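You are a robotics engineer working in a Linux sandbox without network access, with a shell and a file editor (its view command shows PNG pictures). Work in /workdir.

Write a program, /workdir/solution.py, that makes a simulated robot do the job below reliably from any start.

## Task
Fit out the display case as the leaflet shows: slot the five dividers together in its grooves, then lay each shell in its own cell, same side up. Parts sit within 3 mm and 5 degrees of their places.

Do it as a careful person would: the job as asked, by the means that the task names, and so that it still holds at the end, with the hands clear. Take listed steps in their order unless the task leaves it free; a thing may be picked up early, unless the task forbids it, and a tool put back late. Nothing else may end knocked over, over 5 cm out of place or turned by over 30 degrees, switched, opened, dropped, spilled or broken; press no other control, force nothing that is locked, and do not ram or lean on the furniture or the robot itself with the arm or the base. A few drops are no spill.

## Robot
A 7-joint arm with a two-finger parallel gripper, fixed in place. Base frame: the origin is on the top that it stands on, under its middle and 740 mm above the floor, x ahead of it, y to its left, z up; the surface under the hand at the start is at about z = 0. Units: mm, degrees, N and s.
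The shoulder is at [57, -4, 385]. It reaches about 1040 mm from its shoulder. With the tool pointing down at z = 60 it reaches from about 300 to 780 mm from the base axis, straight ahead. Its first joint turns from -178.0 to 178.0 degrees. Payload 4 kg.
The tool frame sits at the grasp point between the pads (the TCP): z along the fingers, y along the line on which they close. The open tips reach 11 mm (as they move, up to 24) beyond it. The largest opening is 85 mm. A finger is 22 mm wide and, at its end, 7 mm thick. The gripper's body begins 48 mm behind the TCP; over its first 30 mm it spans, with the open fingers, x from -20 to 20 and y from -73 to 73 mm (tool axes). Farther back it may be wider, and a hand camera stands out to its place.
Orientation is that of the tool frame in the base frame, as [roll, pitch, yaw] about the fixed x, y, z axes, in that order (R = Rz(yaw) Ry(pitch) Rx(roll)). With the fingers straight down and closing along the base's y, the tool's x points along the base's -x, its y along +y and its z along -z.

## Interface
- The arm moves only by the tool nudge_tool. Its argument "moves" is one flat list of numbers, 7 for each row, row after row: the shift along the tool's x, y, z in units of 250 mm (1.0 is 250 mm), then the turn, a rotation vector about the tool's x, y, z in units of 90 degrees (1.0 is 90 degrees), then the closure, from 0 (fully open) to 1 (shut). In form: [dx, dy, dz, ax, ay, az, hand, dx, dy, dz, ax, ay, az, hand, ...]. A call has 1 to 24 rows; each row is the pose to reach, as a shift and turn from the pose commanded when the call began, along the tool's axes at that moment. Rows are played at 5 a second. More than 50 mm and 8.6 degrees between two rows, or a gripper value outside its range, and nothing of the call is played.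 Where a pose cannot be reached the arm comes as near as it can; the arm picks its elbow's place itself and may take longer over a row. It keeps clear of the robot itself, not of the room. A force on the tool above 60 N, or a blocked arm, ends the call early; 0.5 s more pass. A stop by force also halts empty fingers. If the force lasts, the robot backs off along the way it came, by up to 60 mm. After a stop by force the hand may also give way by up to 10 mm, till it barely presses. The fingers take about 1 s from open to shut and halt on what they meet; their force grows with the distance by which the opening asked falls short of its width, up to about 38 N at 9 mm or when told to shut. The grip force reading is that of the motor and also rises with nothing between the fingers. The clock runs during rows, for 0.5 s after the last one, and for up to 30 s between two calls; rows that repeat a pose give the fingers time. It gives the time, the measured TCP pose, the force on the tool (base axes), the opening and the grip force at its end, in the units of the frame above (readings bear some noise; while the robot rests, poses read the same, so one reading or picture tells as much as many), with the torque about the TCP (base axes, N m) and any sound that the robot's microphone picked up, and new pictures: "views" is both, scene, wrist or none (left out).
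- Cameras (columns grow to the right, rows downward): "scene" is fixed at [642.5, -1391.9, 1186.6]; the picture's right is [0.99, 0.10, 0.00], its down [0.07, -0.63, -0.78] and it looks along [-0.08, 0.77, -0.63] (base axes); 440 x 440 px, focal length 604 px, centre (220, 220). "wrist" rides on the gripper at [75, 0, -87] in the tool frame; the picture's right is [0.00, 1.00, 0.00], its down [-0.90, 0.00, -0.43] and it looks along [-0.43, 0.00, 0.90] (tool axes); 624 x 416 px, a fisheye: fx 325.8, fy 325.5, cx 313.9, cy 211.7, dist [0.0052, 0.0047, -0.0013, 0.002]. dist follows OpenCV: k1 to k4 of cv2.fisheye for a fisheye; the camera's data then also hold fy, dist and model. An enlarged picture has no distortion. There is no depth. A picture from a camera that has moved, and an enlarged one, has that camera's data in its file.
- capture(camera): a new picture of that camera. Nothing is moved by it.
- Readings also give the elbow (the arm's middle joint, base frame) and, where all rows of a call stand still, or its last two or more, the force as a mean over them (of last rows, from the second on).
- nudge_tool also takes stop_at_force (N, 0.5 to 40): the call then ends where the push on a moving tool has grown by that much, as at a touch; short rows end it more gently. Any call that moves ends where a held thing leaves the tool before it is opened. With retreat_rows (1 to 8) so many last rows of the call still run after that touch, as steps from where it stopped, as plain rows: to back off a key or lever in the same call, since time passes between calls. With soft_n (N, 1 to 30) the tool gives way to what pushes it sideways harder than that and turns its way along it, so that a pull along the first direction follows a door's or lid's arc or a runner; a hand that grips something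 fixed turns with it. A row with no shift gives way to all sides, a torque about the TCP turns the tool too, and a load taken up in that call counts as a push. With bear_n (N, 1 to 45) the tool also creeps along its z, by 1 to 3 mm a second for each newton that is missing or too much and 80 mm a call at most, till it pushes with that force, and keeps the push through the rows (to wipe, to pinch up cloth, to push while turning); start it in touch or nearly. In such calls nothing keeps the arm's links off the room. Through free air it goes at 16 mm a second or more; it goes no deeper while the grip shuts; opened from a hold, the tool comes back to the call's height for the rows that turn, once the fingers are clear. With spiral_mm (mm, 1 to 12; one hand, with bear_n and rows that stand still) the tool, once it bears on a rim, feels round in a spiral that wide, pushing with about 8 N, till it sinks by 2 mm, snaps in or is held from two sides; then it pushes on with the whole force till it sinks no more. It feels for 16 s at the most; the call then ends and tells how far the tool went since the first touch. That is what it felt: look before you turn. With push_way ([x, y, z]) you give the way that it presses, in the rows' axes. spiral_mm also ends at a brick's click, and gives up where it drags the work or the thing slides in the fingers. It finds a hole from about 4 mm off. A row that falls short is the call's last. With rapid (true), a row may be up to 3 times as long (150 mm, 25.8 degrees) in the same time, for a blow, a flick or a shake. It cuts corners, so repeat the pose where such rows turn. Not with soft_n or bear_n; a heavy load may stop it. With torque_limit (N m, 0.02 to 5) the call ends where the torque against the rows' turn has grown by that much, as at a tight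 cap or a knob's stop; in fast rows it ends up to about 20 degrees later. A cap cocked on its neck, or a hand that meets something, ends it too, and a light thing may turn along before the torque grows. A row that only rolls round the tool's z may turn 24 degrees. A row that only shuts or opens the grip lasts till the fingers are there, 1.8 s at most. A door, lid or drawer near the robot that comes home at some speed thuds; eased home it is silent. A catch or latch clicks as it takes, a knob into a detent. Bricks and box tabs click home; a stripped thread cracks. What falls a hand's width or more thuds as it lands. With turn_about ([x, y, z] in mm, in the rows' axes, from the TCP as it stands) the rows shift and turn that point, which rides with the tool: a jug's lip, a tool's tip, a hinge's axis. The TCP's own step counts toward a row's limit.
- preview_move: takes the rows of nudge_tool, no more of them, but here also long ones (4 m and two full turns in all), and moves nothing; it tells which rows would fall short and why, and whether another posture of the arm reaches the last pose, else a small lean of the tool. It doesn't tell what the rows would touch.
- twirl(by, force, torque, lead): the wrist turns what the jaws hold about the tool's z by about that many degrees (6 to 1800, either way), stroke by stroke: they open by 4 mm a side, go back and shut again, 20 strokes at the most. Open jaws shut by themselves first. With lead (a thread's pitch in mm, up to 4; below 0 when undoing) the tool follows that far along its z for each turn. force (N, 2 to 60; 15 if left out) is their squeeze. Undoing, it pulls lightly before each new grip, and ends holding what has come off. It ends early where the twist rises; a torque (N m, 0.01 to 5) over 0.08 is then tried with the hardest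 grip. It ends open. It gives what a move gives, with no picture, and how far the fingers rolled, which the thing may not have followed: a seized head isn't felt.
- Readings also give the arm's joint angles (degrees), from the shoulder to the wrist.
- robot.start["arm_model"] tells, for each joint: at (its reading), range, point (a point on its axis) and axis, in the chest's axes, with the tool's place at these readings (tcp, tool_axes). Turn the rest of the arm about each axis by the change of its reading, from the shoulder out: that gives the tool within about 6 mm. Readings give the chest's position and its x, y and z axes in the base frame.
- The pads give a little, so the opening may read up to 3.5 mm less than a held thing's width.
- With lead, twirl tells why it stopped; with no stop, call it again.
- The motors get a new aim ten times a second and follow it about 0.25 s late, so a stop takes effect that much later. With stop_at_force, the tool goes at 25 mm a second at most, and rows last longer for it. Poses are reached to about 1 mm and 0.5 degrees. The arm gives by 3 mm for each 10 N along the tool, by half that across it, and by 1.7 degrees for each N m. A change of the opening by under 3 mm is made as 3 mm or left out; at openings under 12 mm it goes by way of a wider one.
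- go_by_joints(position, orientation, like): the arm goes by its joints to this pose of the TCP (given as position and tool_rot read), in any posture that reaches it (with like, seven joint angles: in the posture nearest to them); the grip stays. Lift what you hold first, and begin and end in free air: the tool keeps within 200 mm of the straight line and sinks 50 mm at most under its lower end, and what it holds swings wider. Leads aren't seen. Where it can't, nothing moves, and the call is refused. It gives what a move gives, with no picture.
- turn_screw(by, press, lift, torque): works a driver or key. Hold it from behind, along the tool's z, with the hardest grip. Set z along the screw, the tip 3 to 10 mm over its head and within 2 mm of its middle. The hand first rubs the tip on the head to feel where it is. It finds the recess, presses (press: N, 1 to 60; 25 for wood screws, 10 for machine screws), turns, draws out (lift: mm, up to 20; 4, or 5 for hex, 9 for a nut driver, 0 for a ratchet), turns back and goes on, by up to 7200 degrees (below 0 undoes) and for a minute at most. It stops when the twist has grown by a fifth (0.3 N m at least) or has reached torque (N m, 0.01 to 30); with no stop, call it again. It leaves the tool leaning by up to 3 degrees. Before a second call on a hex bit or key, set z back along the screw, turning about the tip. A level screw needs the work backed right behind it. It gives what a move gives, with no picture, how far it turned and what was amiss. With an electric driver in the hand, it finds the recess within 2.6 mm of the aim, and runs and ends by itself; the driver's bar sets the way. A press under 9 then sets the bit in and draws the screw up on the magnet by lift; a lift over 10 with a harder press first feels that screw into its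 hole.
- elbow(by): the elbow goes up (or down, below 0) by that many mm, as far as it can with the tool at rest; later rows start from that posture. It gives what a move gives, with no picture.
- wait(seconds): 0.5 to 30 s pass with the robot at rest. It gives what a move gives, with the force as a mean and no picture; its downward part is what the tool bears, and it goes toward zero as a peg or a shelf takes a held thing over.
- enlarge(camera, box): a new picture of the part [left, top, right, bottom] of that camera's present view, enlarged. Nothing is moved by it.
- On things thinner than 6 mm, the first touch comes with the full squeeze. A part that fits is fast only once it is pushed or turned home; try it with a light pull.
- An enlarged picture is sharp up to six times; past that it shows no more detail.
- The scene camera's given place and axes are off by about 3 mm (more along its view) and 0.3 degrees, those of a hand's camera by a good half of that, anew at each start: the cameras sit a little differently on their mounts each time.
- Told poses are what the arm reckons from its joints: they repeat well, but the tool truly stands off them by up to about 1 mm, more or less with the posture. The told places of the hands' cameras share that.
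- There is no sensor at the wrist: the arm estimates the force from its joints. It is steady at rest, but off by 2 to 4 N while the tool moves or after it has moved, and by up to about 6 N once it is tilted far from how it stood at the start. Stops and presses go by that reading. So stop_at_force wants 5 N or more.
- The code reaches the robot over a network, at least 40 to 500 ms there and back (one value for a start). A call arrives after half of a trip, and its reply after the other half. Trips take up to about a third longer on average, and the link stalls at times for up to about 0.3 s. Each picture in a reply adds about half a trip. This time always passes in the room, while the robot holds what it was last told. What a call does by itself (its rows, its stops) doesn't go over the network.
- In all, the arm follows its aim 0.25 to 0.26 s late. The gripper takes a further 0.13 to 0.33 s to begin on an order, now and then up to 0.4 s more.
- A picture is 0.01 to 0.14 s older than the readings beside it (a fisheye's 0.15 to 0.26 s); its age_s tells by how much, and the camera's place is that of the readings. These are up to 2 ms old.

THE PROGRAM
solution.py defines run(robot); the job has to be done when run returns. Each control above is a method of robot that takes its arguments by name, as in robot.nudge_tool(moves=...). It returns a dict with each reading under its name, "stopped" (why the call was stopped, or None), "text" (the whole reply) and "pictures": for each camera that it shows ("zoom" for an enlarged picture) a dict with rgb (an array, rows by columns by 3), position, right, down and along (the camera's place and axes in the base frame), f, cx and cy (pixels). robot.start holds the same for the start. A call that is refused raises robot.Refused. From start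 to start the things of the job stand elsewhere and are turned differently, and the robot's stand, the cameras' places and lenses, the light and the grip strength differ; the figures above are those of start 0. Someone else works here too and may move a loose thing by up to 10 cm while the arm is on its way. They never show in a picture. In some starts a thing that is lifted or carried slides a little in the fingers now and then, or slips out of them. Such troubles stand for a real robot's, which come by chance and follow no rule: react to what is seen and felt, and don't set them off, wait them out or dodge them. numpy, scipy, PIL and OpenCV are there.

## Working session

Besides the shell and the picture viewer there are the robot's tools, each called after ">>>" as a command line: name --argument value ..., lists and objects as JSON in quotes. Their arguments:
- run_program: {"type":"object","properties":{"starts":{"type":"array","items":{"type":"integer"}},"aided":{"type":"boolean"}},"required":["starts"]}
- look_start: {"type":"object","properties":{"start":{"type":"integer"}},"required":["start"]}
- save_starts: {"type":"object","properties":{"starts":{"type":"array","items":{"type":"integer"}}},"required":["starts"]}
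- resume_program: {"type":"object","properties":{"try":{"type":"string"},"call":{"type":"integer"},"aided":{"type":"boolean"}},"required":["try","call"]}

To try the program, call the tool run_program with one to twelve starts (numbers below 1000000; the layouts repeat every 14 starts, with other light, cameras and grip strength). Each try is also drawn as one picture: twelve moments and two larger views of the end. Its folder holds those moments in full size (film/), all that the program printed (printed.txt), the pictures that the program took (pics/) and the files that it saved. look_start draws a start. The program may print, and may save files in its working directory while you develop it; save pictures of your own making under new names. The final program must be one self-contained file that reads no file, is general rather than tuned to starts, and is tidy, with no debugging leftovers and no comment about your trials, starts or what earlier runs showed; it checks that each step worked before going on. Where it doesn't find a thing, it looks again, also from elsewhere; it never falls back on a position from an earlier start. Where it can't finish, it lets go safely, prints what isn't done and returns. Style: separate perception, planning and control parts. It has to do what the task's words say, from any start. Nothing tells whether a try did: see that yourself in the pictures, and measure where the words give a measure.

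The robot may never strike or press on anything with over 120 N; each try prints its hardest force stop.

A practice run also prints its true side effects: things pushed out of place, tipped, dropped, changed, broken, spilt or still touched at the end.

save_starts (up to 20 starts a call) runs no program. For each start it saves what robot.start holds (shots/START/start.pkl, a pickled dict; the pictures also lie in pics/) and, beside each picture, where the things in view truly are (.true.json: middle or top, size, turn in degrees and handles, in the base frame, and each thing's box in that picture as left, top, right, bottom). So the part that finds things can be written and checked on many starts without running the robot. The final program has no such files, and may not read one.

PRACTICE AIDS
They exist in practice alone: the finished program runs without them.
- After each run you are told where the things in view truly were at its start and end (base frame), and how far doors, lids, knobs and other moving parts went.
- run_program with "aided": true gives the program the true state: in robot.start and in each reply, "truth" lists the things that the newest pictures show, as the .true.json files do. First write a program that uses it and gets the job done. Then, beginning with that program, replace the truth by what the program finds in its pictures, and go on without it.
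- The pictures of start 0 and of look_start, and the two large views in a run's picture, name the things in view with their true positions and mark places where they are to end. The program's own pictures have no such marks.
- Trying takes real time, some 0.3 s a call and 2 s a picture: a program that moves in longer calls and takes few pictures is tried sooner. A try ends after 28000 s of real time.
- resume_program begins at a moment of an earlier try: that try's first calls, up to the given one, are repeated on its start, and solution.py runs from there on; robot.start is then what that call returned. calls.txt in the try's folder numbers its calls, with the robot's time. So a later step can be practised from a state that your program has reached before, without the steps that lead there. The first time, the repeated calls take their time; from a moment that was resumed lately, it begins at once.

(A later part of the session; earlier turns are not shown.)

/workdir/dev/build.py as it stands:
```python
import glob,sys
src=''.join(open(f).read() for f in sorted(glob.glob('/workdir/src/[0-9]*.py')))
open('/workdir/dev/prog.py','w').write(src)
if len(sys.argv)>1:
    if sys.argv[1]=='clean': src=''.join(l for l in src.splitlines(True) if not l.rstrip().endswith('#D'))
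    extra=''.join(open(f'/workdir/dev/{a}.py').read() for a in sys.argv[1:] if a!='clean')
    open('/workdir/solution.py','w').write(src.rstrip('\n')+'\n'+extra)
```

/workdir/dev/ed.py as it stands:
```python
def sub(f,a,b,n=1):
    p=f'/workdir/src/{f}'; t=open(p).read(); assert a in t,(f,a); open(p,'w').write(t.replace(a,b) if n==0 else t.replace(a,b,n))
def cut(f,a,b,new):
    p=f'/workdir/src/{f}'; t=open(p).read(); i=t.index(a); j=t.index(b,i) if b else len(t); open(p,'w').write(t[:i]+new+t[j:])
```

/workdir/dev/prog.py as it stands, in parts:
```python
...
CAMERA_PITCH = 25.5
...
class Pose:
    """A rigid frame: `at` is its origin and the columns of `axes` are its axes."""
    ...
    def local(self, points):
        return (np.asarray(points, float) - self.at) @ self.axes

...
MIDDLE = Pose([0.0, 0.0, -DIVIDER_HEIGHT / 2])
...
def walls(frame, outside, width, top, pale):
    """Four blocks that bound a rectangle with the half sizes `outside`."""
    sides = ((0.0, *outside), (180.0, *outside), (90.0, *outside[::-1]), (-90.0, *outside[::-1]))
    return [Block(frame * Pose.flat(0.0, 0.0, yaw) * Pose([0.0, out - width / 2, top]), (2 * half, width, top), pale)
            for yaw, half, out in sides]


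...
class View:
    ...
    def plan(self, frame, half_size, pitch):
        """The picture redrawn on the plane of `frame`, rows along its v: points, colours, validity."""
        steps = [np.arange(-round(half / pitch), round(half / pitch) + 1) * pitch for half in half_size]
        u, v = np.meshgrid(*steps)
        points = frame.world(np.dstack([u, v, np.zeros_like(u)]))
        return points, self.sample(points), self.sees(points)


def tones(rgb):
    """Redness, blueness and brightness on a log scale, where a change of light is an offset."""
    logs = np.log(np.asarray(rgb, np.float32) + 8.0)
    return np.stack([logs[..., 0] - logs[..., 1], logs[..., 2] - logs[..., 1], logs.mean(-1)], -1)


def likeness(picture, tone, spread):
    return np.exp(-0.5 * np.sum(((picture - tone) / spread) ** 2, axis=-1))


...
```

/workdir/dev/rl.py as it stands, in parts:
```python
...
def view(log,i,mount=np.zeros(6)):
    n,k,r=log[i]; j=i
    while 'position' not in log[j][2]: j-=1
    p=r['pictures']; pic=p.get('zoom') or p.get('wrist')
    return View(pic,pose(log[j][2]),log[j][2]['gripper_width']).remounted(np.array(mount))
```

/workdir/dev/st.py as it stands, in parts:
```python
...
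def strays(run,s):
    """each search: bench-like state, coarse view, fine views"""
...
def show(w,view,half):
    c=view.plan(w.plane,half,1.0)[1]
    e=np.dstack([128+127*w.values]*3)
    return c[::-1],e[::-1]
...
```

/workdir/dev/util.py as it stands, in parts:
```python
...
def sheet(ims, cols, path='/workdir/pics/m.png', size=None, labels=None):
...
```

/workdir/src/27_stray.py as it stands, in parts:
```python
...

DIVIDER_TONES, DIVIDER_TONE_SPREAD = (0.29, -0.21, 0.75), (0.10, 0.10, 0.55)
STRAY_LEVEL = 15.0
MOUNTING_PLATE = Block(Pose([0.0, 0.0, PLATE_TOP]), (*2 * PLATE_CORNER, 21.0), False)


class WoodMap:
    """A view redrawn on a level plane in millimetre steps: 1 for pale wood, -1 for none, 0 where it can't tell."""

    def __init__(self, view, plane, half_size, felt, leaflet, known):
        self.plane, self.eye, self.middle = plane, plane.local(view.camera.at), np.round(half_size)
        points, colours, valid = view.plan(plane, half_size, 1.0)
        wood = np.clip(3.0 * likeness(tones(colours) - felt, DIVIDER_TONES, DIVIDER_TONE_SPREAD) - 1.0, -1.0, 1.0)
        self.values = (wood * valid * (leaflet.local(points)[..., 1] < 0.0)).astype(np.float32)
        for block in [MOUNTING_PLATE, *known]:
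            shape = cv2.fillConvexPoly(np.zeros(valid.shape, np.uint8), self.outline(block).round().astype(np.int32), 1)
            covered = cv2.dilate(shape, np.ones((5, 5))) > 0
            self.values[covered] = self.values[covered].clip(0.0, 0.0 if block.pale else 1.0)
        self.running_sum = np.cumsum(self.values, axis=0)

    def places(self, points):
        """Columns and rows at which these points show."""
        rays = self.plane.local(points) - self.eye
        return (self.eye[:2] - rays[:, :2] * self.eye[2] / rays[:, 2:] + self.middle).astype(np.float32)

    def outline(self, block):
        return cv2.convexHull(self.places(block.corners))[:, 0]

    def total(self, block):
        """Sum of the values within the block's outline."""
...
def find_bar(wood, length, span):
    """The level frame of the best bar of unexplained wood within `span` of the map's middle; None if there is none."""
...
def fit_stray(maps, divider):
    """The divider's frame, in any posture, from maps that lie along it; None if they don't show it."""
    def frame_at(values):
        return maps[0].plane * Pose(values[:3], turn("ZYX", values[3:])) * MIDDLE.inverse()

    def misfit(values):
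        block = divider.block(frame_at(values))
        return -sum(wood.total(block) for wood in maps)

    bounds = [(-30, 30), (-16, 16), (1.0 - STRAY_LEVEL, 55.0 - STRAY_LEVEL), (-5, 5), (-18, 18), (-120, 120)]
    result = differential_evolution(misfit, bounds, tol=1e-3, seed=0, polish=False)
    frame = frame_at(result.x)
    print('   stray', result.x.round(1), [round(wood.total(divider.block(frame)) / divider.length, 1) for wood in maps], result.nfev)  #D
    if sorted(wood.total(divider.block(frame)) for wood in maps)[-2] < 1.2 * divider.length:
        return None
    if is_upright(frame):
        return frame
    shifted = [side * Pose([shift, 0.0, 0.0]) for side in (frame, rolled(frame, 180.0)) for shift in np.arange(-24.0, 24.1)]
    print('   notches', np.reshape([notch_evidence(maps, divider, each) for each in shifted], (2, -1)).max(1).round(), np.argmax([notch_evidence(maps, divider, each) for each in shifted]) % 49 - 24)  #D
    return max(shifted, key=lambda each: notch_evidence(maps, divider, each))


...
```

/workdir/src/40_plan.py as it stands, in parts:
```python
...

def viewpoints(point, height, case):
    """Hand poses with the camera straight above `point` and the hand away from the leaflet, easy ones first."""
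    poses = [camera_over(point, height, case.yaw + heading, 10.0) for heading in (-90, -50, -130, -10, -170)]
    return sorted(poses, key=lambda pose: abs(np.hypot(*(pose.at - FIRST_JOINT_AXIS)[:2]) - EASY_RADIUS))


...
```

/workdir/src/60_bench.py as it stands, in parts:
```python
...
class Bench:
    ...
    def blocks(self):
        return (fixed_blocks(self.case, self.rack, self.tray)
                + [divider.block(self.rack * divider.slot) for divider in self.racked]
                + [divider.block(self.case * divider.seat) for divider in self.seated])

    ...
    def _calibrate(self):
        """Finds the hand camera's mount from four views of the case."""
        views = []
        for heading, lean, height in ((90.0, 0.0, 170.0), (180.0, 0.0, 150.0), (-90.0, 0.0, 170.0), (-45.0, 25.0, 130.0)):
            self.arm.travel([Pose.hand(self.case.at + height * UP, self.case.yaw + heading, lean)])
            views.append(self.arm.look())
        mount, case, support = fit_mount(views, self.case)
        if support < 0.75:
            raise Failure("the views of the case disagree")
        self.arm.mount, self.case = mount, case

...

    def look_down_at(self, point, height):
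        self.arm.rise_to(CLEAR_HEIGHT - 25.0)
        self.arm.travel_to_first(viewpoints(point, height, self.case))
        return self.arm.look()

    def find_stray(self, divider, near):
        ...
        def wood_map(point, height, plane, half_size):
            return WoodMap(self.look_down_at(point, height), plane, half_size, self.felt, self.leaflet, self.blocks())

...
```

```bash
cd /workdir; cat src/80_shells.py src/90_run.py; cat dev/harness.py dev/drop.py dev/st.py dev/srep.sh dev/rep.sh dev/rl.py dev/util.py
```

```text
# ---------------------------------------------------------------------------------------------
# Control: shells
# ---------------------------------------------------------------------------------------------

SEARCH_HEIGHT, SEARCH_SPAN = 330.0, 160.0
INSPECTION_HEIGHT = 190.0
SHELL_LIFT, SHELL_CLEARANCE, NUDGE_LIFT = 45.0, 26.0, 4.0
SQUEEZE = 9.0

# Errors (shift, turn) that pass right after a shell is laid, and in a later check.
AIMED, PASSABLE = (1.5, 2.2), (2.2, 3.5)


class ShellLayer:
    """Lays the shells in their cells. `laid` holds those last seen or let go there, `loose` the frames of the others."""

    def __init__(self, bench):
        self.bench, self.arm = bench, bench.arm
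        self.laid, self.loose = set(), {}
        self.carried = 0

    def lay_all(self):
        """Goes over all shells until a round finds each in its place; gives those that are not."""
        self.bench.overview()
        for tolerance in (AIMED, PASSABLE, PASSABLE, PASSABLE):
            before = self.carried
            astray = [shell for shell in SHELLS if not self._lay(shell, tolerance)]
            if self.carried == before:
                break
        return astray

    def _lay(self, shell, tolerance):
        """Looks at the shell and moves it until it lies in its place."""
        let_go = None
        for tries_left in range(5, -1, -1):
            try:
                frame, goal = self._locate(shell), self._goal(shell)
                shift, twist = np.linalg.norm(frame.at - goal.at), abs(wrap(frame.yaw - goal.yaw))
                if shift < 30: print('SHELL', shell.name, (goal.inverse() * frame).at[:2].round(1), round(wrap(frame.yaw - goal.yaw), 1))  #D
                limit = tolerance if tries_left > 1 else PASSABLE
                if shift < limit[0] and twist < limit[1]:
                    return True
                if tries_left == 0 or self._cell_is_taken(shell):
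                    return False
                if let_go and shift < 6.0 and twist < 20.0:
                    let_go = self._nudge(shell, frame, ShellGrip(frame.inverse() * let_go.hand, let_go.width))
                else:
                    let_go = self._carry(shell, frame, self._choose_grip(shell, frame, goal))
            except Failure as failure:
                print(f"{shell.name}: {failure}")
                let_go = None
                self._recover()
        return False

    def _recover(self):
        try:
            self.bench.go_to_hub(self.bench.case.yaw - 90.0)
            self.arm.open_to(FULL_OPENING)
            self.bench.overview()
        except Failure as failure:
            print(f"looking again: {failure}")

    def _goal(self, shell):
        return self.bench.case * shell.cell

    def _in_cell(self, shell, point):
        return np.abs(self._goal(shell).local(point)[:2]).max() < CELL_PITCH / 2

    def _note(self, shell, frame):
        """Records where a shell lies; None if that is not known."""
        self.laid.discard(shell)
        self.loose.pop(shell, None)
        if frame is not None and self._in_cell(shell, frame.at):
            self.laid.add(shell)
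        elif frame is not None:
            self.loose[shell] = frame

    def _cell_is_taken(self, shell):
        return any(self._inspect(other, frame.at) for other, frame in list(self.loose.items())
                   if other is not shell and self._in_cell(shell, frame.at))

    def _obstacles(self, shell):
        others = [frame.world(other.outline[0]) for other, frame in self.loose.items() if other is not shell]
        return np.vstack([self.bench.obstacles(), *others])

    def _inspect(self, shell, point):
        """The shell's exact frame if it lies at `point`, else None. In the case, the same view gives the case's frame."""
        bench = self.bench
        view = bench.look_down_at(point, INSPECTION_HEIGHT)
        if np.all(np.abs(bench.case.local(point)[:2]) < CASE_INSIDE) and not bench.refit_case(view, 1.5):
            raise Failure("the case is not where it was")
        frame = fit_shell(self.arm.look_closer(view, point, 36.0), shell, bench.felt, point)
        if frame is not None:
            frame = Pose.flat(*frame.at[:2], bench.case.yaw + wrap(frame.yaw - bench.case.yaw, shell.period), shell.level)
        self._note(shell, frame)
        return frame

    def _locate(self, shell):
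        """Looks where the shell was, then round there, then over the tray, the case and the table before them."""
        bench = self.bench
        last = self._goal(shell) if shell in self.laid else self.loose.get(shell)
        if last is not None:
            frame = self._inspect(shell, last.at)
            if frame is not None:
                return frame
            bench.overview()
        places = [bench.tray.at, bench.case.at] + [bench.case.world([u, -200.0, 0.0]) for u in (250.0, 50.0)]
        avoid = bench.obstacles()
        for centre in ([last.at] if last else []) + places:
            view = bench.look_down_at(centre, SEARCH_HEIGHT)
            for _ in range(2):
                score, rough = self._search(view, centre, shell, avoid)
                frame = self._inspect(shell, rough.at) if score > 0.2 else None
                if frame is not None:
                    return frame
                avoid = np.vstack([avoid, rough.world(0.5 * shell.outline[0])])
        raise Failure("it is nowhere to be seen")

    def _search(self, view, centre, shell, avoid):
        """The best match of the shell in a wide view. Other shells that show clearly are noted on the way."""
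        found = find_shells(view, self.bench.felt, centre, SEARCH_SPAN, self.bench.leaflet, avoid)
        print('  search', centre.round(), *[f'{s.name.split()[1]} {v[0]:.2f}' for s, v in found.items()])  #D
        for other, (score, frame) in found.items():
            if other is not shell and other not in self.laid and score > (0.42 if other in self.loose else 0.3):
                self._note(other, frame)
        return found[shell]

    def _choose_grip(self, shell, frame, goal):
        self.arm.raise_elbow()
        for grip in islice(shell_grips(shell, frame, goal, self.bench.leaflet, self._obstacles(shell)), 30):
            pick, place = frame * grip.hand, goal * grip.hand
            if self.arm.can_reach([pick.raised(SHELL_LIFT), pick, pick.raised(SHELL_LIFT), place.raised(SHELL_LIFT), place]):
                print('   grip', shell.name, round(grip.hand.heading), round(np.degrees(np.arcsin(grip.hand.axes[2, 0]))), round(grip.width, 1))  #D
                return grip
        raise Failure("no grip is in reach")

    def _carry(self, shell, frame, grip):
        """Brings the shell into its cell; gives the grip as it stood in the room on letting go."""
        arm, bench = self.arm, self.bench
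        self._pick(shell, frame, grip)
        try:
            arm.travel([arm.aim.raised(SHELL_LIFT)], 12.0)
            for _ in range(3):
                arm.travel([(self._goal(shell) * grip.hand).raised(SHELL_LIFT)])
                if bench.refit_case(arm.look(), 1.5):
                    hand = self._goal(shell) * grip.hand
                    arm.travel([hand.raised(SHELL_CLEARANCE)])
                    return self._set_down(shell, hand, grip)
                bench.overview()
            raise Failure("the case keeps moving")
        except Failure:
            self._put_back(shell, frame, grip)
            raise

    def _nudge(self, shell, frame, grip):
        """Takes the shell just as it was let go, so that it doesn't turn in the jaws, and moves it by its error."""
        self._pick(shell, frame, grip)
        hand = self._goal(shell) * grip.hand
        self.arm.travel([self.arm.aim.raised(NUDGE_LIFT), hand.raised(NUDGE_LIFT)], 4.0)
        return self._set_down(shell, hand, grip)

    def _holding(self, grip):
        return self.arm.opening > grip.width - SQUEEZE + 2.5

    def _pick(self, shell, frame, grip):
        arm, hand = self.arm, frame * grip.hand
        arm.open_to(room_to_open(hand, grip.width, self._obstacles(shell)) or grip.width + 2.0)
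        arm.travel([hand.raised(SHELL_LIFT), hand.raised(SHELL_CLEARANCE)])
        if not arm.lower_to(hand, 3.0):
            self._note(shell, None)
            raise Failure("the fingers met something on their way down")
        arm.open_to(grip.width - SQUEEZE)
        self.carried += 1
        print('   gripped', round(arm.opening - grip.width, 1), arm.force, (arm.pose.at - hand.at).round(1), arm.joints)  #D
        if not self._holding(grip):
            raise Failure("the fingers missed it")

    def _set_down(self, shell, hand, grip):
        arm = self.arm
        arm.lower_to(hand.raised(-0.5), 2.0, 6.0)
        print('   placed', round(arm.opening - grip.width, 1), arm.force, (arm.pose.at - hand.at).round(1), arm.joints)  #D
        if not self._holding(grip):
            raise Failure("it has slipped out of the fingers")
        if arm.pose.at[2] > hand.at[2] + 10.0:
            raise Failure("it met something on its way down")
        let_go = ShellGrip(Pose([*arm.pose.at[:2], hand.at[2]], hand.axes), grip.width)
        self._note(shell, hand * grip.hand.inverse())
        arm.open_to(min(room_to_open(hand, grip.width, self._obstacles(shell)) or grip.width + 2.0, grip.width + 7.0))
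        arm.travel([hand.raised(SHELL_LIFT)], 12.0)
        return let_go

    def _put_back(self, shell, frame, grip):
        """After a mishap, returns a held shell to where it lay; one that has fallen is sought below the hand."""
        arm, hand = self.arm, frame * grip.hand
        if self._holding(grip):
            arm.rise_to(hand.at[2] + SHELL_LIFT)
            arm.travel([hand.raised(SHELL_LIFT), hand.raised(SHELL_CLEARANCE)])
            self._set_down(shell, hand, grip)
        else:
            self._note(shell, Pose([*arm.pose.at[:2], shell.level]))


# ---------------------------------------------------------------------------------------------
# The job
# ---------------------------------------------------------------------------------------------

def fit_out(bench, undone):
    """Does the job, striking each finished part from the list `undone`."""
    bench.survey()
    for divider in DIVIDERS:
        if not DividerFitter(bench, divider).fit():
            return
        undone.remove(divider.name)
    if not press_crossings(bench):
        undone.append("pressing the dividers flush")
    bench.arm.rise_to(CLEAR_HEIGHT)
    bench.arm.open_to(FULL_OPENING)
    astray = ShellLayer(bench).lay_all()
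    for shell in set(SHELLS) - set(astray):
        undone.remove(shell.name)


def run(robot):
    bench = Bench(Arm(robot))
    undone = [part.name for part in DIVIDERS + SHELLS]
    try:
        fit_out(bench, undone)
    except (Failure, robot.Refused) as failure:
        print(f"giving up: {failure}")
    bench.arm.rise_to(PARKING_HEIGHT)
    print("not done: " + ", ".join(undone) if undone else "done")


import pickle, sys, traceback
_run = run
class _Rec:
    def __init__(s, robot):
        s._r = robot; s.start = robot.start; s.Refused = robot.Refused; s.log = [('start', {}, robot.start)]; s.t = 0
    def __getattr__(s, name):
        f = getattr(s._r, name)
        def g(**k):
            try: r = f(**k)
            except s.Refused as e:
                s.log.append((name, k, str(e))); raise
            s.log.append((name, k, r)); s.t = r.get('time_s', s.t); return r
        return g
class _Out:
    def __init__(s, rec): s.f = open('out.txt', 'w'); s.rec = rec; s.new = True
    def write(s, t):
        if s.new: s.f.write(f'[{len(s.rec.log)-1} {s.rec.t:.0f}s] ')
        s.f.write(t); s.new = t.endswith('\n'); s.f.flush()
    def flush(s): pass
def run(robot):
    rec = _Rec(robot); old = sys.stdout; sys.stdout = _Out(rec); np.set_printoptions(suppress=True, linewidth=200)
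    try: _run(rec)
    except Exception: print(traceback.format_exc())
    finally:
        sys.stdout = old; pickle.dump(rec.log, open('log.pkl', 'wb'))
    print(''.join(open('out.txt').readlines()[-2:])[-300:])

import zlib
SEED = 1
_rng = None; _armed = [None]; _done = set()
_insert0 = DividerFitter._insert
def _insert1(self):
    if self.divider not in _done:
        _done.add(self.divider); _armed[0] = _rng.random()
    return _insert0(self)
DividerFitter._insert = _insert1
_follow0 = Arm.follow
def _follow1(self, poses, **o):
    if _armed[0] is not None:
        r = int(_armed[0] * (len(poses) - 1)); _armed[0] = None
        if r > 18: _follow0(self, poses[:r - 10]); poses = poses[r - 10:]; r = 10
        part = (poses + [poses[-1]] * 4)[:r + 4]; rows = np.array(self._rows(part)).reshape(-1, 7); rows[r:, 6] = 0.8
        self.robot.nudge_tool(moves=rows.ravel().tolist(), views="none"); self.aim = part[-1]
        _follow0(self, [self.aim] * 3); print('DROP row', r, 'of', len(poses), self.pose.at)
        return False
    return _follow0(self, poses, **o)
Arm.follow = _follow1
_find0 = Bench.find_stray
def _find1(self, divider, near):
    f = _find0(self, divider, near)
    for n, k, r in self.arm.robot.log[::-1]:
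        if n == 'capture' and 'truth' in r:
            t = min((t for t in r['truth'] if 'divider' in t['name']), key=lambda t: np.linalg.norm(t['centre'] - (f * MIDDLE).at))
            print('TRUE', t['centre'], t['yaw'], t['tilt'], t['foot_top_z']); break
    return f
Bench.find_stray = _find1
def _run(robot):
    global _rng
    _rng = np.random.default_rng(SEED + zlib.crc32(robot.start['pictures']['scene']['rgb'].tobytes()))
    bench = Bench(Arm(robot)); bench.survey()
    for d in DIVIDERS:
        if not DividerFitter(bench, d).fit(): return print('not done', d.name)
    print('done', press_crossings(bench)); bench.arm.rise_to(300)
from fits import *
def strays(run,s):
    """each search: bench-like state, coarse view, fine views"""
    log=L(run,s); M=mount_of(run,s); out=[]; racked=set(DIVIDERS); seated=set(); D={d.name:d for d in DIVIDERS}; cur=None
    for l in open(f'/workdir/runs/{run:03d}_start{s}/out.txt'):
        m=re.match(r'\[(\d+) \d+s\] +(.*)',l)
        if not m: continue
        i,t=int(m[1]),m[2]
        if t.startswith('DIVIDER'):
            d=D[' '.join(t.split()[1:4])]
            if cur and d is not cur: seated.add(cur)
            cur=d; racked.discard(d)
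        if re.match(r'overview \d',t):
            P=[eval(x) for x in re.findall(r'\(.*?\)',t)]; v=view(log,i,M)
            case,_=fit_edges(v,Pose.flat(*P[0]),case_edges,1); rack=Pose.flat(*P[1]); tray=Pose.flat(*P[2])
            leaf=case*Pose.flat(*P[3])*Pose(np.zeros(3),turn('x',-28))
            _,c,val=v.plan(case,(300,300),6); felt=felt_tones(tones(c),val)
        if t.startswith('bar'):
            blocks=fixed_blocks(case,rack,tray)+[d.block(rack*d.slot) for d in racked]+[d.block(case*d.seat) for d in seated]
            c=np.array(re.search(r'\[(.*?)\]',t)[1].split(),float)
            out.append(dict(i=i,d=cur,centre=c,view=view(log,i,M),felt=felt,leaf=leaf,blocks=blocks,case=case,fine=[],truth=[x for x in log[i][2].get('truth',[]) if 'divider' in x['name']]))
        if t.startswith('stray ['):
            js=[j for j in range(out[-1]['i']+1,i+1) if log[j][0]=='capture']; out[-1]['fine']=[view(log,j,M) for j in js]
    return out
def show(w,view,half):
    c=view.plan(w.plane,half,1.0)[1]
    e=np.dstack([128+127*w.values]*3)
    return c[::-1],e[::-1]
if __name__=='__main__':
    import sys
    ims=[]
    for a in sys.argv[1:]:
        run,s,k=map(int,a.split(',')); o=strays(run,s)[k]
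        pl=Pose([*o['centre'][:2],15],o['case'].axes); w=WoodMap(o['view'],pl,(250,170),o['felt'],o['leaf'],o['blocks']); ims+=show(w,o['view'],(250,170))
    sheet(ims,2,size=620)
#!/bin/bash
for d in /workdir/runs/$(printf %03d $1)_start${2:-*}; do echo "== $(basename $d)"
grep -vE "\]    (case|held|error|entered|pressed|rack|seen|DOWN) |overview 0|mount|the force on the tool changed" $d/out.txt | sed -E 's/np.float64//g; s/array//g; s/ +/ /g; s/the commanded pose[^[]*//' | cut -c1-${W:-190} | uniq -f2 | head -${N:-40}; done
#!/bin/bash
# short report of a run
for d in /workdir/runs/$(printf %03d $1)_start${2:-*}; do echo "== $(basename $d)"
grep -E "^\[[0-9]+ [0-9]+s\] ([a-z]+ [a-z ]+: |survey|giving|not done|done|Traceback|looking|overview failed)|STOP [^s]|STOP stopped in row [0-9]+: the force on the tool p|STOP stopped in row [0-9]+: [^t]|STOP stopped in row [0-9]+: the [^f]|Error|parked" $d/out.txt | cut -c1-170 | head -${N:-14}
grep SHELL $d/out.txt | sed -E 's/.*SHELL \w+ //' | awk '{n=$1; $1=""; a[n]=a[n] $0 ";"; if(!(n in o)){o[n]=++k; r[k]=n}} END{for(i=1;i<=k;i++) printf "%s%s ", substr(r[i],1,4), a[r[i]]; print ""}' | sed -E 's/\[ ?//g; s/ ?\]//g; s/ +/ /g' | cut -c1-900
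done
from prog import *
import pickle,glob
np.set_printoptions(suppress=True,linewidth=200)
def L(run,s): return pickle.load(open(glob.glob(f'/workdir/runs/{run:03d}_start{s}/log.pkl')[0],'rb'))
def pose(r): return Pose(r['position'],turn('xyz',r['tool_rot']))
def rv(R): return Rotation.from_matrix(R).as_rotvec(degrees=True)
def view(log,i,mount=np.zeros(6)):
    n,k,r=log[i]; j=i
    while 'position' not in log[j][2]: j-=1
    p=r['pictures']; pic=p.get('zoom') or p.get('wrist')
    return View(pic,pose(log[j][2]),log[j][2]['gripper_width']).remounted(np.array(mount))
import numpy as np, cv2, pickle, json, glob
def load(run):
    return pickle.load(open(glob.glob(f'/workdir/runs/{run:03d}_*/log.pkl')[0],'rb'))
def sheet(ims, cols, path='/workdir/pics/m.png', size=None, labels=None):
    if size: ims=[cv2.resize(i,(size,int(size*i.shape[0]/i.shape[1])),interpolation=cv2.INTER_AREA if size<i.shape[1] else cv2.INTER_CUBIC) for i in ims]
    ims=[np.dstack([i]*3) if i.ndim==2 else i for i in ims]
    h=max(i.shape[0] for i in ims); w=max(i.shape[1] for i in ims)
    rows=-(-len(ims)//cols); W=np.zeros((rows*h,cols*w,3),np.uint8)
    for k,i in enumerate(ims):
        y,x=(k//cols)*h,(k%cols)*w; W[y:y+i.shape[0],x:x+i.shape[1]]=np.clip(i,0,255)
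        if labels: cv2.putText(W,str(labels[k]),(x+4,y+16),0,0.5,(255,255,0),1,cv2.LINE_AA)
    cv2.imwrite(path,W[...,::-1])
def project(pic,P):
    P=np.asarray(P,float); A=np.array([pic['right'],pic['down'],pic['along']]); c=(P-pic['position'])@A.T
    if pic.get('model')=='fisheye':
        r=np.hypot(c[...,0],c[...,1])+1e-9; t=np.arctan2(r,c[...,2]); k=pic['dist']
        d=t*(1+k[0]*t**2+k[1]*t**4+k[2]*t**6+k[3]*t**8)
        return np.stack([pic['f']*d*c[...,0]/r+pic['cx'],pic['fy']*d*c[...,1]/r+pic['cy']],-1)
    return np.stack([pic['f']*c[...,0]/c[...,2]+pic['cx'],pic['f']*c[...,1]/c[...,2]+pic['cy']],-1)
def ray(pic,uv):
    uv=np.asarray(uv,float); A=np.array([pic['right'],pic['down'],pic['along']])
    x=(uv[...,0]-pic['cx'])/pic['f']; y=(uv[...,1]-pic['cy'])/pic.get('fy',pic['f'])
    if pic.get('model')=='fisheye':
        d=np.hypot(x,y)+1e-12; t=d.copy(); k=pic['dist']
        for _ in range(5): t=d/(1+k[0]*t**2+k[1]*t**4+k[2]*t**6+k[3]*t**8)
        c=np.stack([np.sin(t)*x/d,np.sin(t)*y/d,np.cos(t)],-1)
    else: c=np.stack([x,y,np.ones_like(x)],-1)
    c=c@A; return c/np.linalg.norm(c,axis=-1,keepdims=True)
def hit(pic,uv,z):
    r=ray(pic,uv); return pic['position']+r*((z-pic['position'][2])/r[...,2:3])
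def ortho(pic,c,z,hw,hh,res,yaw=0):
    u=np.arange(-hw,hw+1e-6,res); v=np.arange(hh,-hh-1e-6,-res); U,V=np.meshgrid(u,v); a=np.radians(yaw)
    P=np.stack([c[0]+U*np.cos(a)-V*np.sin(a),c[1]+U*np.sin(a)+V*np.cos(a),U*0+z],-1)
    m=project(pic,P).astype(np.float32)
    return cv2.remap(pic['rgb'],m[...,0],m[...,1],cv2.INTER_CUBIC)
```

```bash
cd /workdir/dev; cp -r ../src src_023; python3 - <<'E'
from ed import *
sub('27_stray.py','DIVIDER_TONES, DIVIDER_TONE_SPREAD = (0.29, -0.21, 0.75), (0.10, 0.10, 0.55)\n','')
sub('27_stray.py','class WoodMap:','''def pale_wood(picture):
    """From 1 where the tones, against the felt's, are a divider's to -1 where not: yellower than the lining, less red than the walls."""
    red, blue, light = np.moveaxis(picture, -1, 0)
    margins = [0.15 * (light - 0.75) - blue - 0.055, 0.37 - red, red - 0.08]
    wood = np.clip(np.min(margins, axis=0) / 0.04, -1.0, 1.0).astype(np.float32)
    return cv2.morphologyEx(wood, cv2.MORPH_OPEN, np.ones((3, 3)))


class WoodMap:''')
sub('27_stray.py','np.clip(3.0 * likeness(tones(colours) - felt, DIVIDER_TONES, DIVIDER_TONE_SPREAD) - 1.0, -1.0, 1.0)','pale_wood(tones(colours) - felt)')
E
python3 build.py; cat > t_stray.py <<'E'
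from st import *
import sys,glob,io,contextlib
from multiprocessing import Pool
def one(a):
    run,s=a; res=[]
    for k,o in enumerate(strays(run,s)):
        d=o['d']; buf=io.StringIO()
        with contextlib.redirect_stdout(buf):
            w=WoodMap(o['view'],Pose([*o['centre'][:2],STRAY_LEVEL]),(300.,300.),o['felt'],o['leaf'],o['blocks'])
            bar=find_bar(w,d.length,150.)
            f=None
            if bar is not None and o['fine']:
                f=fit_stray([WoodMap(v,bar,(d.length/2+50,60.),o['felt'],o['leaf'],o['blocks']) for v in o['fine']],d)
        ref=(f*MIDDLE).at if f else (bar.at if bar else o['centre'])
        t=min(o['truth'],key=lambda t:np.linalg.norm(np.array(t['centre'])-ref)) if o['truth'] else None
        res.append(f"{run},{s},{k} {d.name[:10]} bar {bar and (bar.at[:2].round(),round(bar.yaw))} fit {f and ((f*MIDDLE).at.round(1),round(f.yaw,1))} {' '.join(buf.getvalue().split())[:110]} | T {t and (t['centre'],t['yaw'],t['tilt'])}".replace('array','').replace('np.float64',''))
    return res
if __name__=='__main__':
    jobs=[(int(r),int(d.split('start')[1])) for r in sys.argv[1:] for d in sorted(glob.glob(f'/workdir/runs/{int(r):03d}_start*'))]
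    with Pool(4) as p:
        for res in p.imap(one,jobs): print('\n'.join(r for r in res[:9]))
E
nproc; time python3 t_stray.py 22 23 | sed -E 's/ +/ /g'
```

```text
2
22,303,0 back long bar (([346., 95.]), -46) fit (([344.4, 95. , 24. ]), -46.7) stray [-0.8 -1. 9. -0.2 -3.9 87. ] [19.4, 19.9, 20.7] 2880 notches [408. 92.] 0 | T ([343.0, 95.0, 24.0], -46.0, 90)
22,307,0 back long bar (([125., 343.]), -2) fit (([121.2, 344.3, 23.1]), -1.7) stray [ -2.6 1. 8.1 -0.2 -3.1 -86. ] [17.5, 16.7, 18.1] 3870 notches [507. 88.] -1 | T ([121.0, 344.0, 23.0], -2.0, 90)
23,301,0 back long bar (([139., 334.]), 3) fit (([128.3, 334.1, 24.6]), 2.5) stray [-10.7 0.6 9.6 -0.5 -1.9 5.8] [3.0, 5.1, 12.4] 4500 | T ([128.0, 333.0, 21.0], 3.0, 1)
23,301,1 front long bar (([382., 282.]), -2) fit (([385.5, 281.4, 39. ]), -1.1) stray [ 3.2 -0.6 24. 0.4 0.1 -5.5] [14.8, 8.4, 6.0] 4320 | T ([384.0, 281.0, 37.0], -1.0, 0)
23,303,0 back long bar (([349., 101.]), -44) fit (([348.1, 100.5, 30.9]), -43.2) stray [-0.5 -1.2 15.9 0.3 -5.2 3.1] [7.1, 6.3, 12.5] 4050 | T ([347.0, 100.0, 30.0], -43.0, 5)
23,303,1 front long bar (([471., -58.]), -48) fit (([466.8, -54.7, 29.4]), -47.7) stray [-5.4 -1. 14.4 0.3 4.2 4.2] [7.2, 5.8, 13.7] 4140 | T ([467.0, -55.0, 29.0], -48.0, 4)
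23,303,2 left short bar (([481., -57.]), -44) fit (([482.1, -57.3, 11.3]), -43.1) stray [ 0.2 1. -3.7 0.4 0.8 -89.7] [17.4, 16.9, 15.9] 3060 notches [ 3. 309.] 1 | T ([481.0, -56.0, 11.0], -43.0, 90)
23,303,3 middle sho bar (([490., -46.]), -82) fit (([490.9, -51.7, 33. ]), -82.8) stray [ 6.2 -0.2 18. -0.3 1.6 -98.5] [14.3, 16.2, 13.9] 2520 notches [231. 25.] 0 | T ([491.0, -51.0, 33.0], 98.0, 90)multiprocessing.pool.RemoteTraceback: 
"""
Traceback (most recent call last):
  File "/workdir/dev/t_stray.py", line 6, in one
    for k,o in enumerate(strays(run,s)):
                         ~~~~~~^^^^^^^
  File "/workdir/dev/st.py", line 4, in strays
    log=L(run,s); M=mount_of(run,s); out=[]; racked=set(DIVIDERS); seated=set(); D={d.name:d for d in DIVIDERS}; cur=None
                    ~~~~~~~~^^^^^^^
  File "/workdir/dev/fits.py", line 6, in mount_of
    return np.array(eval(re.findall(r'mount (\[.*\])',t)[-1]))[3:9]
                         ~~~~~~~~~~~~~~~~~~~~~~~~~~~~~~~^^^^
IndexError: list index out of range
"""

The above exception was the direct cause of the following exception:

Traceback (most recent call last):
  File "/workdir/dev/t_stray.py", line 21, in <module>
    for res in p.imap(one,jobs): print('\n'.join(r for r in res[:9]))
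               ~~~~~~^^^^^^^^^^
IndexError: list index out of range

real	0m8.172s
user	0m15.175s
sys	0m0.810s
```

```bash
cd /workdir/dev; sed -i 's/^    run,s=a; res=\[\]/    run,s=a; res=[]\n    if "mount" not in open(f"\/workdir\/runs\/{run:03d}_start{s}\/out.txt").read(): return res/' t_stray.py; python3 t_stray.py 23 | sed -E 's/ +/ /g' | tail -n +7
```

```text
23,307,0 back long bar (([110., 331.]), -2) fit None | T ([110.0, 330.0, 26.0], -1.0, 0)
23,307,1 back long bar (([121., 332.]), -2) fit (([114.6, 331.2, 28.1]), -1.5) stray [-6.3 -0.7 13.1 0. -0.1 3.9] [2.6, 4.5, 10.6] 6300 | T ([110.0, 330.0, 26.0], -1.0, 0)
23,307,2 front long bar (([355., 218.]), -3) fit None | T ([365.0, 220.0, 37.0], -3.0, 0)
23,307,3 front long bar None fit None | T ([76.0, 296.0, 19.0], -1.0, 0)
23,307,4 front long bar (([369., 211.]), -3) fit (([366.8, 220.4, 39.1]), -3.2) stray [-2.3 9.4 24.1 -0.2 -1. 8.4] [-1.2, 5.1, 12.5] 5130 | T ([365.0, 220.0, 37.0], -3.0, 0)
23,307,5 front long bar (([373., 229.]), -3) fit None | T ([365.0, 220.0, 37.0], -3.0, 0)
23,307,6 front long bar (([381., 200.]), 4) fit None | T ([365.0, 220.0, 37.0], -3.0, 0)
23,307,7 front long bar None fit None | T ([76.0, 296.0, 19.0], -1.0, 0)
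23,307,8 front long bar (([371., 210.]), -3) fit None stray [ 19.9 -7.2 -14. 0.8 7.2 16.8] [0.1, 0.1, 5.0] 8640 | T ([365.0, 220.0, 37.0], -3.0, 0)
```

```bash
cd /workdir/dev; cat > t_fine.py <<'E'
from st import *
import sys
ims=[]
for a in sys.argv[1:]:
    run,s,k=map(int,a.split(',')); o=strays(run,s)[k]; d=o['d']
    w=WoodMap(o['view'],Pose([*o['centre'][:2],STRAY_LEVEL]),(300.,300.),o['felt'],o['leaf'],o['blocks']); bar=find_bar(w,d.length,150.)
    for v in o['fine']:
        h=(d.length/2+50,40.); w=WoodMap(v,bar,h,o['felt'],o['leaf'],o['blocks']); ims+=show(w,v,h)
sheet(ims,2,size=620)
E
python3 t_fine.py 23,307,4 23,307,1 23,301,0
```

```text
(no output)
```

View /workdir/pics/m.png

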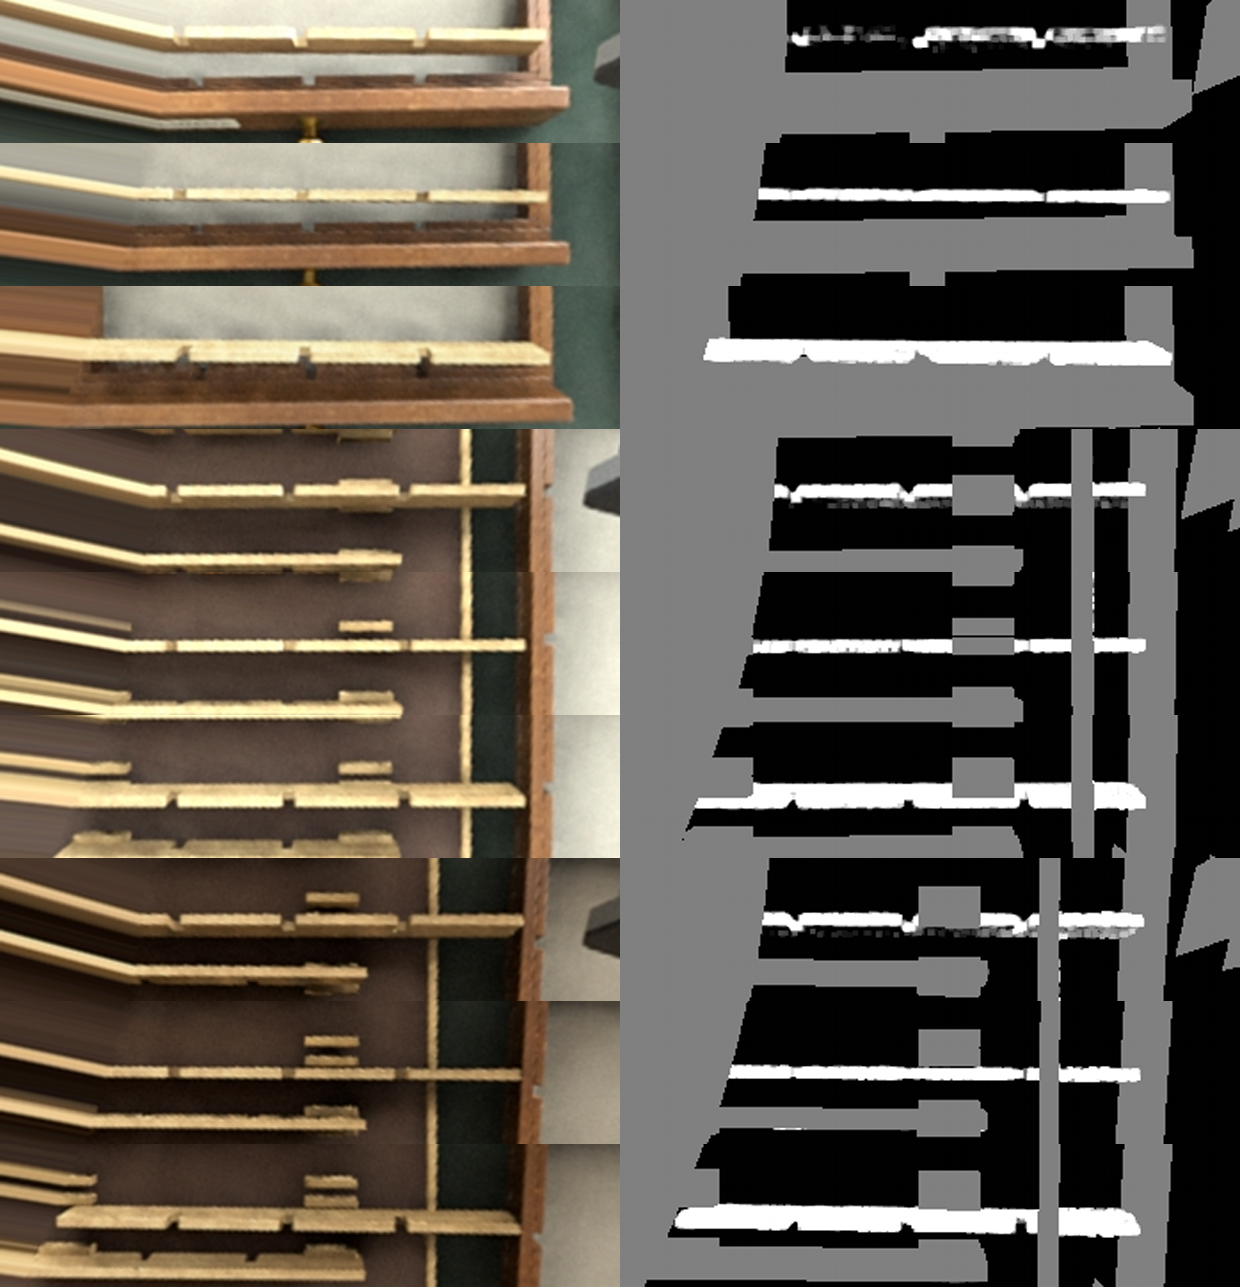

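```bash
cd /workdir/dev; cat > t_x.py <<'E'
from st import *
for run,s,k in ((23,307,4),(23,307,1),(23,301,0)):
    o=strays(run,s)[k]; d=o['d']
    w=WoodMap(o['view'],Pose([*o['centre'][:2],STRAY_LEVEL]),(300.,300.),o['felt'],o['leaf'],o['blocks']); bar=find_bar(w,d.length,150.)
    v=o['fine'][0]; p,c,val=v.plan(bar,(170,40),1.0); t=tones(c)-o['felt']
    print(run,s,k,o['felt'].round(2))
    seg=slice(135,155); l=t[:,seg].mean(1); cc=c[:,seg].mean(1); j=l[25:65,2].argmax()+25
    for r in range(j-12,j+6,2): print('  ',r,l[r].round(2),cc[r].round())
E
python3 t_x.py
```

```text
23 307 4 [-0.16 -0.11  4.6 ]
   52 [ 0.41 -0.29 -0.14] [108.  82.  53.]
   54 [ 0.42 -0.28 -0.02] [124.  94.  61.]
   56 [ 0.42 -0.28  0.06] [135. 103.  67.]
   58 [ 0.34 -0.23  0.3 ] [161. 134.  93.]
   60 [ 0.16 -0.02  0.93] [255. 254. 224.]
   62 [0.16 0.01 0.94] [254. 254. 229.]
   64 [0.16 0.   0.94] [255. 255. 229.]
   66 [0.17 0.01 0.88] [242. 239. 215.]
   68 [0.18 0.02 0.86] [236. 231. 211.]
23 307 1 [-0.16 -0.11  4.6 ]
   33 [ 0.37 -0.04 -0.64] [55. 43. 37.]
   35 [ 0.38 -0.14 -0.56] [63. 49. 37.]
   37 [ 0.36 -0.24 -0.12] [105.  84.  58.]
   39 [ 0.38 -0.28 -0.05] [116.  93.  61.]
   41 [ 0.38 -0.32 -0.07] [115.  92.  57.]
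   43 [ 0.24 -0.16  0.64] [210. 193. 146.]
   45 [ 0.17 -0.13  0.88] [255. 252. 197.]
   47 [ 0.18 -0.13  0.88] [254. 248. 195.]
   49 [ 0.28 -0.14  0.33] [155. 136. 105.]
23 301 0 [-0.09 -0.16  4.29]
   32 [ 0.51 -0.15 -1.45] [17.  9.  4.]
   34 [ 0.65 -0.26 -1.67] [15.  5.  1.]
   36 [ 0.4  -0.37 -0.53] [55. 38. 19.]
   38 [ 0.39 -0.35 -0.09] [90. 64. 35.]
   40 [ 0.41 -0.39 -0.11] [90. 63. 33.]
   42 [ 0.36 -0.34  0.15] [113.  84.  48.]
   44 [ 0.25 -0.14  0.89] [213. 181. 132.]
   46 [ 0.26 -0.16  0.86] [210. 176. 125.]
   48 [ 0.25 -0.12  0.7 ] [175. 148. 110.]
```

```bash
cd /workdir/dev; python3 - <<'E'
from ed import *
cut('27_stray.py','def pale_wood','    def places','''def pale_wood(picture, reddest):
    """From 1 where the tones, against the felt's, are those of a divider to -1 where they are not."""
    red, blue, light = np.moveaxis(picture, -1, 0)
    margins = [0.15 * (light - 0.75) - blue - 0.055, reddest - red, red - 0.08, light + 0.4]
    wood = np.clip(np.min(margins, axis=0) / 0.04, -1.0, 1.0).astype(np.float32)
    return cv2.morphologyEx(wood, cv2.MORPH_OPEN, np.ones((3, 3)))


class WoodMap:
    """A view redrawn on a level plane in millimetre steps: 1 for pale wood, -1 for none, 0 where it can't tell."""

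    def __init__(self, view, plane, half_size, felt, leaflet, known):
        self.plane, self.eye, self.middle = plane, plane.local(view.camera.at), np.round(half_size)
        points, colours, valid = view.plan(plane, half_size, 1.0)
        on_pale, on_dark = (self._cover(valid.shape, [block for block in [MOUNTING_PLATE, *known] if block.pale == pale])
                            for pale in (True, False))
        wood = pale_wood(tones(colours) - felt, np.where(on_dark, 0.37, 0.48))
        wood = np.where(on_dark | (colours[..., 1] > OVEREXPOSED), wood.clip(0.0), wood)
        self.values = (wood * (valid & ~on_pale & (leaflet.local(points)[..., 1] < 0.0))).astype(np.float32)
        self.running_sum = np.cumsum(self.values, axis=0)

    def _cover(self, shape, blocks):
        covered = np.zeros(shape, np.uint8)
        for block in blocks:
            cv2.fillConvexPoly(covered, self.outline(block).round().astype(np.int32), 1)
        return cv2.dilate(covered, np.ones((5, 5))) > 0

''')
sub('27_stray.py','STRAY_LEVEL = 15.0\n','STRAY_LEVEL = 15.0\nOVEREXPOSED = 248.0\n')
sub('27_stray.py','[-2] < 1.2 * divider.length','[-2] < 2.5 * divider.length')
sub('27_stray.py','''        block = divider.block(frame_at(values))
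        return -sum(wood.total(block) for wood in maps)''','''        block, askew = divider.block(frame_at(values)), np.sin(np.radians(2.0 * values[5])) ** 2
        return 3.0 * divider.length * askew - sum(wood.total(block) for wood in maps)''')
sub('40_plan.py','def viewpoints(point, height, case):','def viewpoints(point, height, case, lean):')
sub('40_plan.py','case.yaw + heading, 10.0)','case.yaw + heading, lean)')
sub('60_bench.py','def look_down_at(self, point, height):','def look_down_at(self, point, height, lean=10.0):')
sub('60_bench.py','viewpoints(point, height, self.case))','viewpoints(point, height, self.case, lean))')
sub('60_bench.py','''            return WoodMap(self.look_down_at(point, height), plane, half_size, self.felt, self.leaflet, self.blocks())''','''            view = self.look_down_at(point, height, CAMERA_PITCH)
            return WoodMap(view, plane, half_size, self.felt, self.leaflet, self.blocks())''')
E
python3 build.py;  python3 t_stray.py 22 23 | sed -E 's/ +/ /g; s/[()]//g' | cut -c1-230; python3 st.py 23,307,5 23,307,7 23,301,1 23,303,3
```

```text
22,303,0 back long bar [346., 95.], -46 fit [344.1, 95.2, 24. ], -46.6 stray [-1.1 -1. 9. -0.1 -3.7 86.8] [19.3, 19.8, 20.5] 3600 notches [449. 92.] 0 | T [343.0, 95.0, 24.0], -46.0, 90
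22,307,0 back long bar [124., 343.], -2 fit [121.3, 344. , 22.8], -1.6 stray [ -1.4 0.8 7.8 -0.1 -2.9 -87.1] [17.7, 17.0, 18.4] 4320 notches [505. 87.] -1 | T [121.0, 344.0, 23.0], -2.0, 90
23,301,0 back long bar [130., 334.], 3 fit [127.1, 333.3, 20.7], 2.6 stray [-2.9 -0.1 5.7 -0.4 -1.3 4. ] [7.2, 5.8, 12.5] 4050 | T [128.0, 333.0, 21.0], 3.0, 1
23,301,1 front long bar [382., 282.], -2 fit [385.4, 281.4, 38.9], -1.0 stray [ 3.1 -0.6 23.9 0.5 -0. -4.8] [17.7, 10.3, 5.9] 5850 | T [384.0, 281.0, 37.0], -1.0, 0
23,303,0 back long bar [349., 101.], -44 fit [348.1, 100.4, 30.5], -43.4 stray [-0.4 -1.3 15.5 0.1 -5.1 1.8] [9.5, 6.2, 12.3] 4140 | T [347.0, 100.0, 30.0], -43.0, 5
23,303,1 front long bar [471., -58.], -48 fit [469. , -57.4, 28. ], -47.7 stray [-1.9 -1.2 13. 0.3 4.5 3. ] [9.9, 5.9, 13.6] 4320 | T [467.0, -55.0, 29.0], -48.0, 4
23,303,2 left short bar [481., -56.], -44 fit [481.9, -57.2, 11.5], -42.8 stray [ -0. -0. -3.5 0.7 -0.2 -88.6] [21.6, 20.6, 20.6] 2520 notches [ 0. 361.] 1 | T [481.0, -56.0, 11.0], -43.0, 90
23,303,3 middle sho bar [490., -46.], -82 fit [490.9, -51.5, 33.4], -82.5 stray [ 6. -0.1 18.4 -0. 0.9 87.8] [15.5, 16.2, 14.1] 3240 notches [ 26. 235.] 0 | T [491.0, -51.0, 33.0], 98.0, 90

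23,307,0 back long bar [110., 331.], -2 fit None | T [110.0, 330.0, 26.0], -1.0, 0
23,307,1 back long bar [124., 332.], -2 fit [119.2, 330.6, 27. ], -1.3 stray [-4.7 -1.2 12. 0.2 -0.5 3.1] [6.6, 4.5, 10.6] 5490 | T [110.0, 330.0, 26.0], -1.0, 0
23,307,2 front long bar [355., 218.], -3 fit None | T [365.0, 220.0, 37.0], -3.0, 0
23,307,3 front long bar None fit None | T [76.0, 296.0, 19.0], -1.0, 0
23,307,4 front long bar [369., 211.], -3 fit [369.4, 220.2, 36.5], -3.5 stray [ 0.3 9.2 21.5 -0.5 -0.2 2. ] [7.7, 5.2, 12.4] 3870 | T [365.0, 220.0, 37.0], -3.0, 0
23,307,5 front long bar [377., 225.], -3 fit None | T [365.0, 220.0, 37.0], -3.0, 0
23,307,6 front long bar [377., 217.], -3 fit None | T [365.0, 220.0, 37.0], -3.0, 0
23,307,7 front long bar None fit None | T [76.0, 296.0, 19.0], -1.0, 0
23,307,8 front long bar [371., 210.], -3 fit [367.5, 220.4, 37.1], -3.3 stray [-3.6 10.3 22.1 -0.3 -0.8 3.7] [8.6, 3.0, 9.2] 4050 | T [365.0, 220.0, 37.0], -3.0, 0
```

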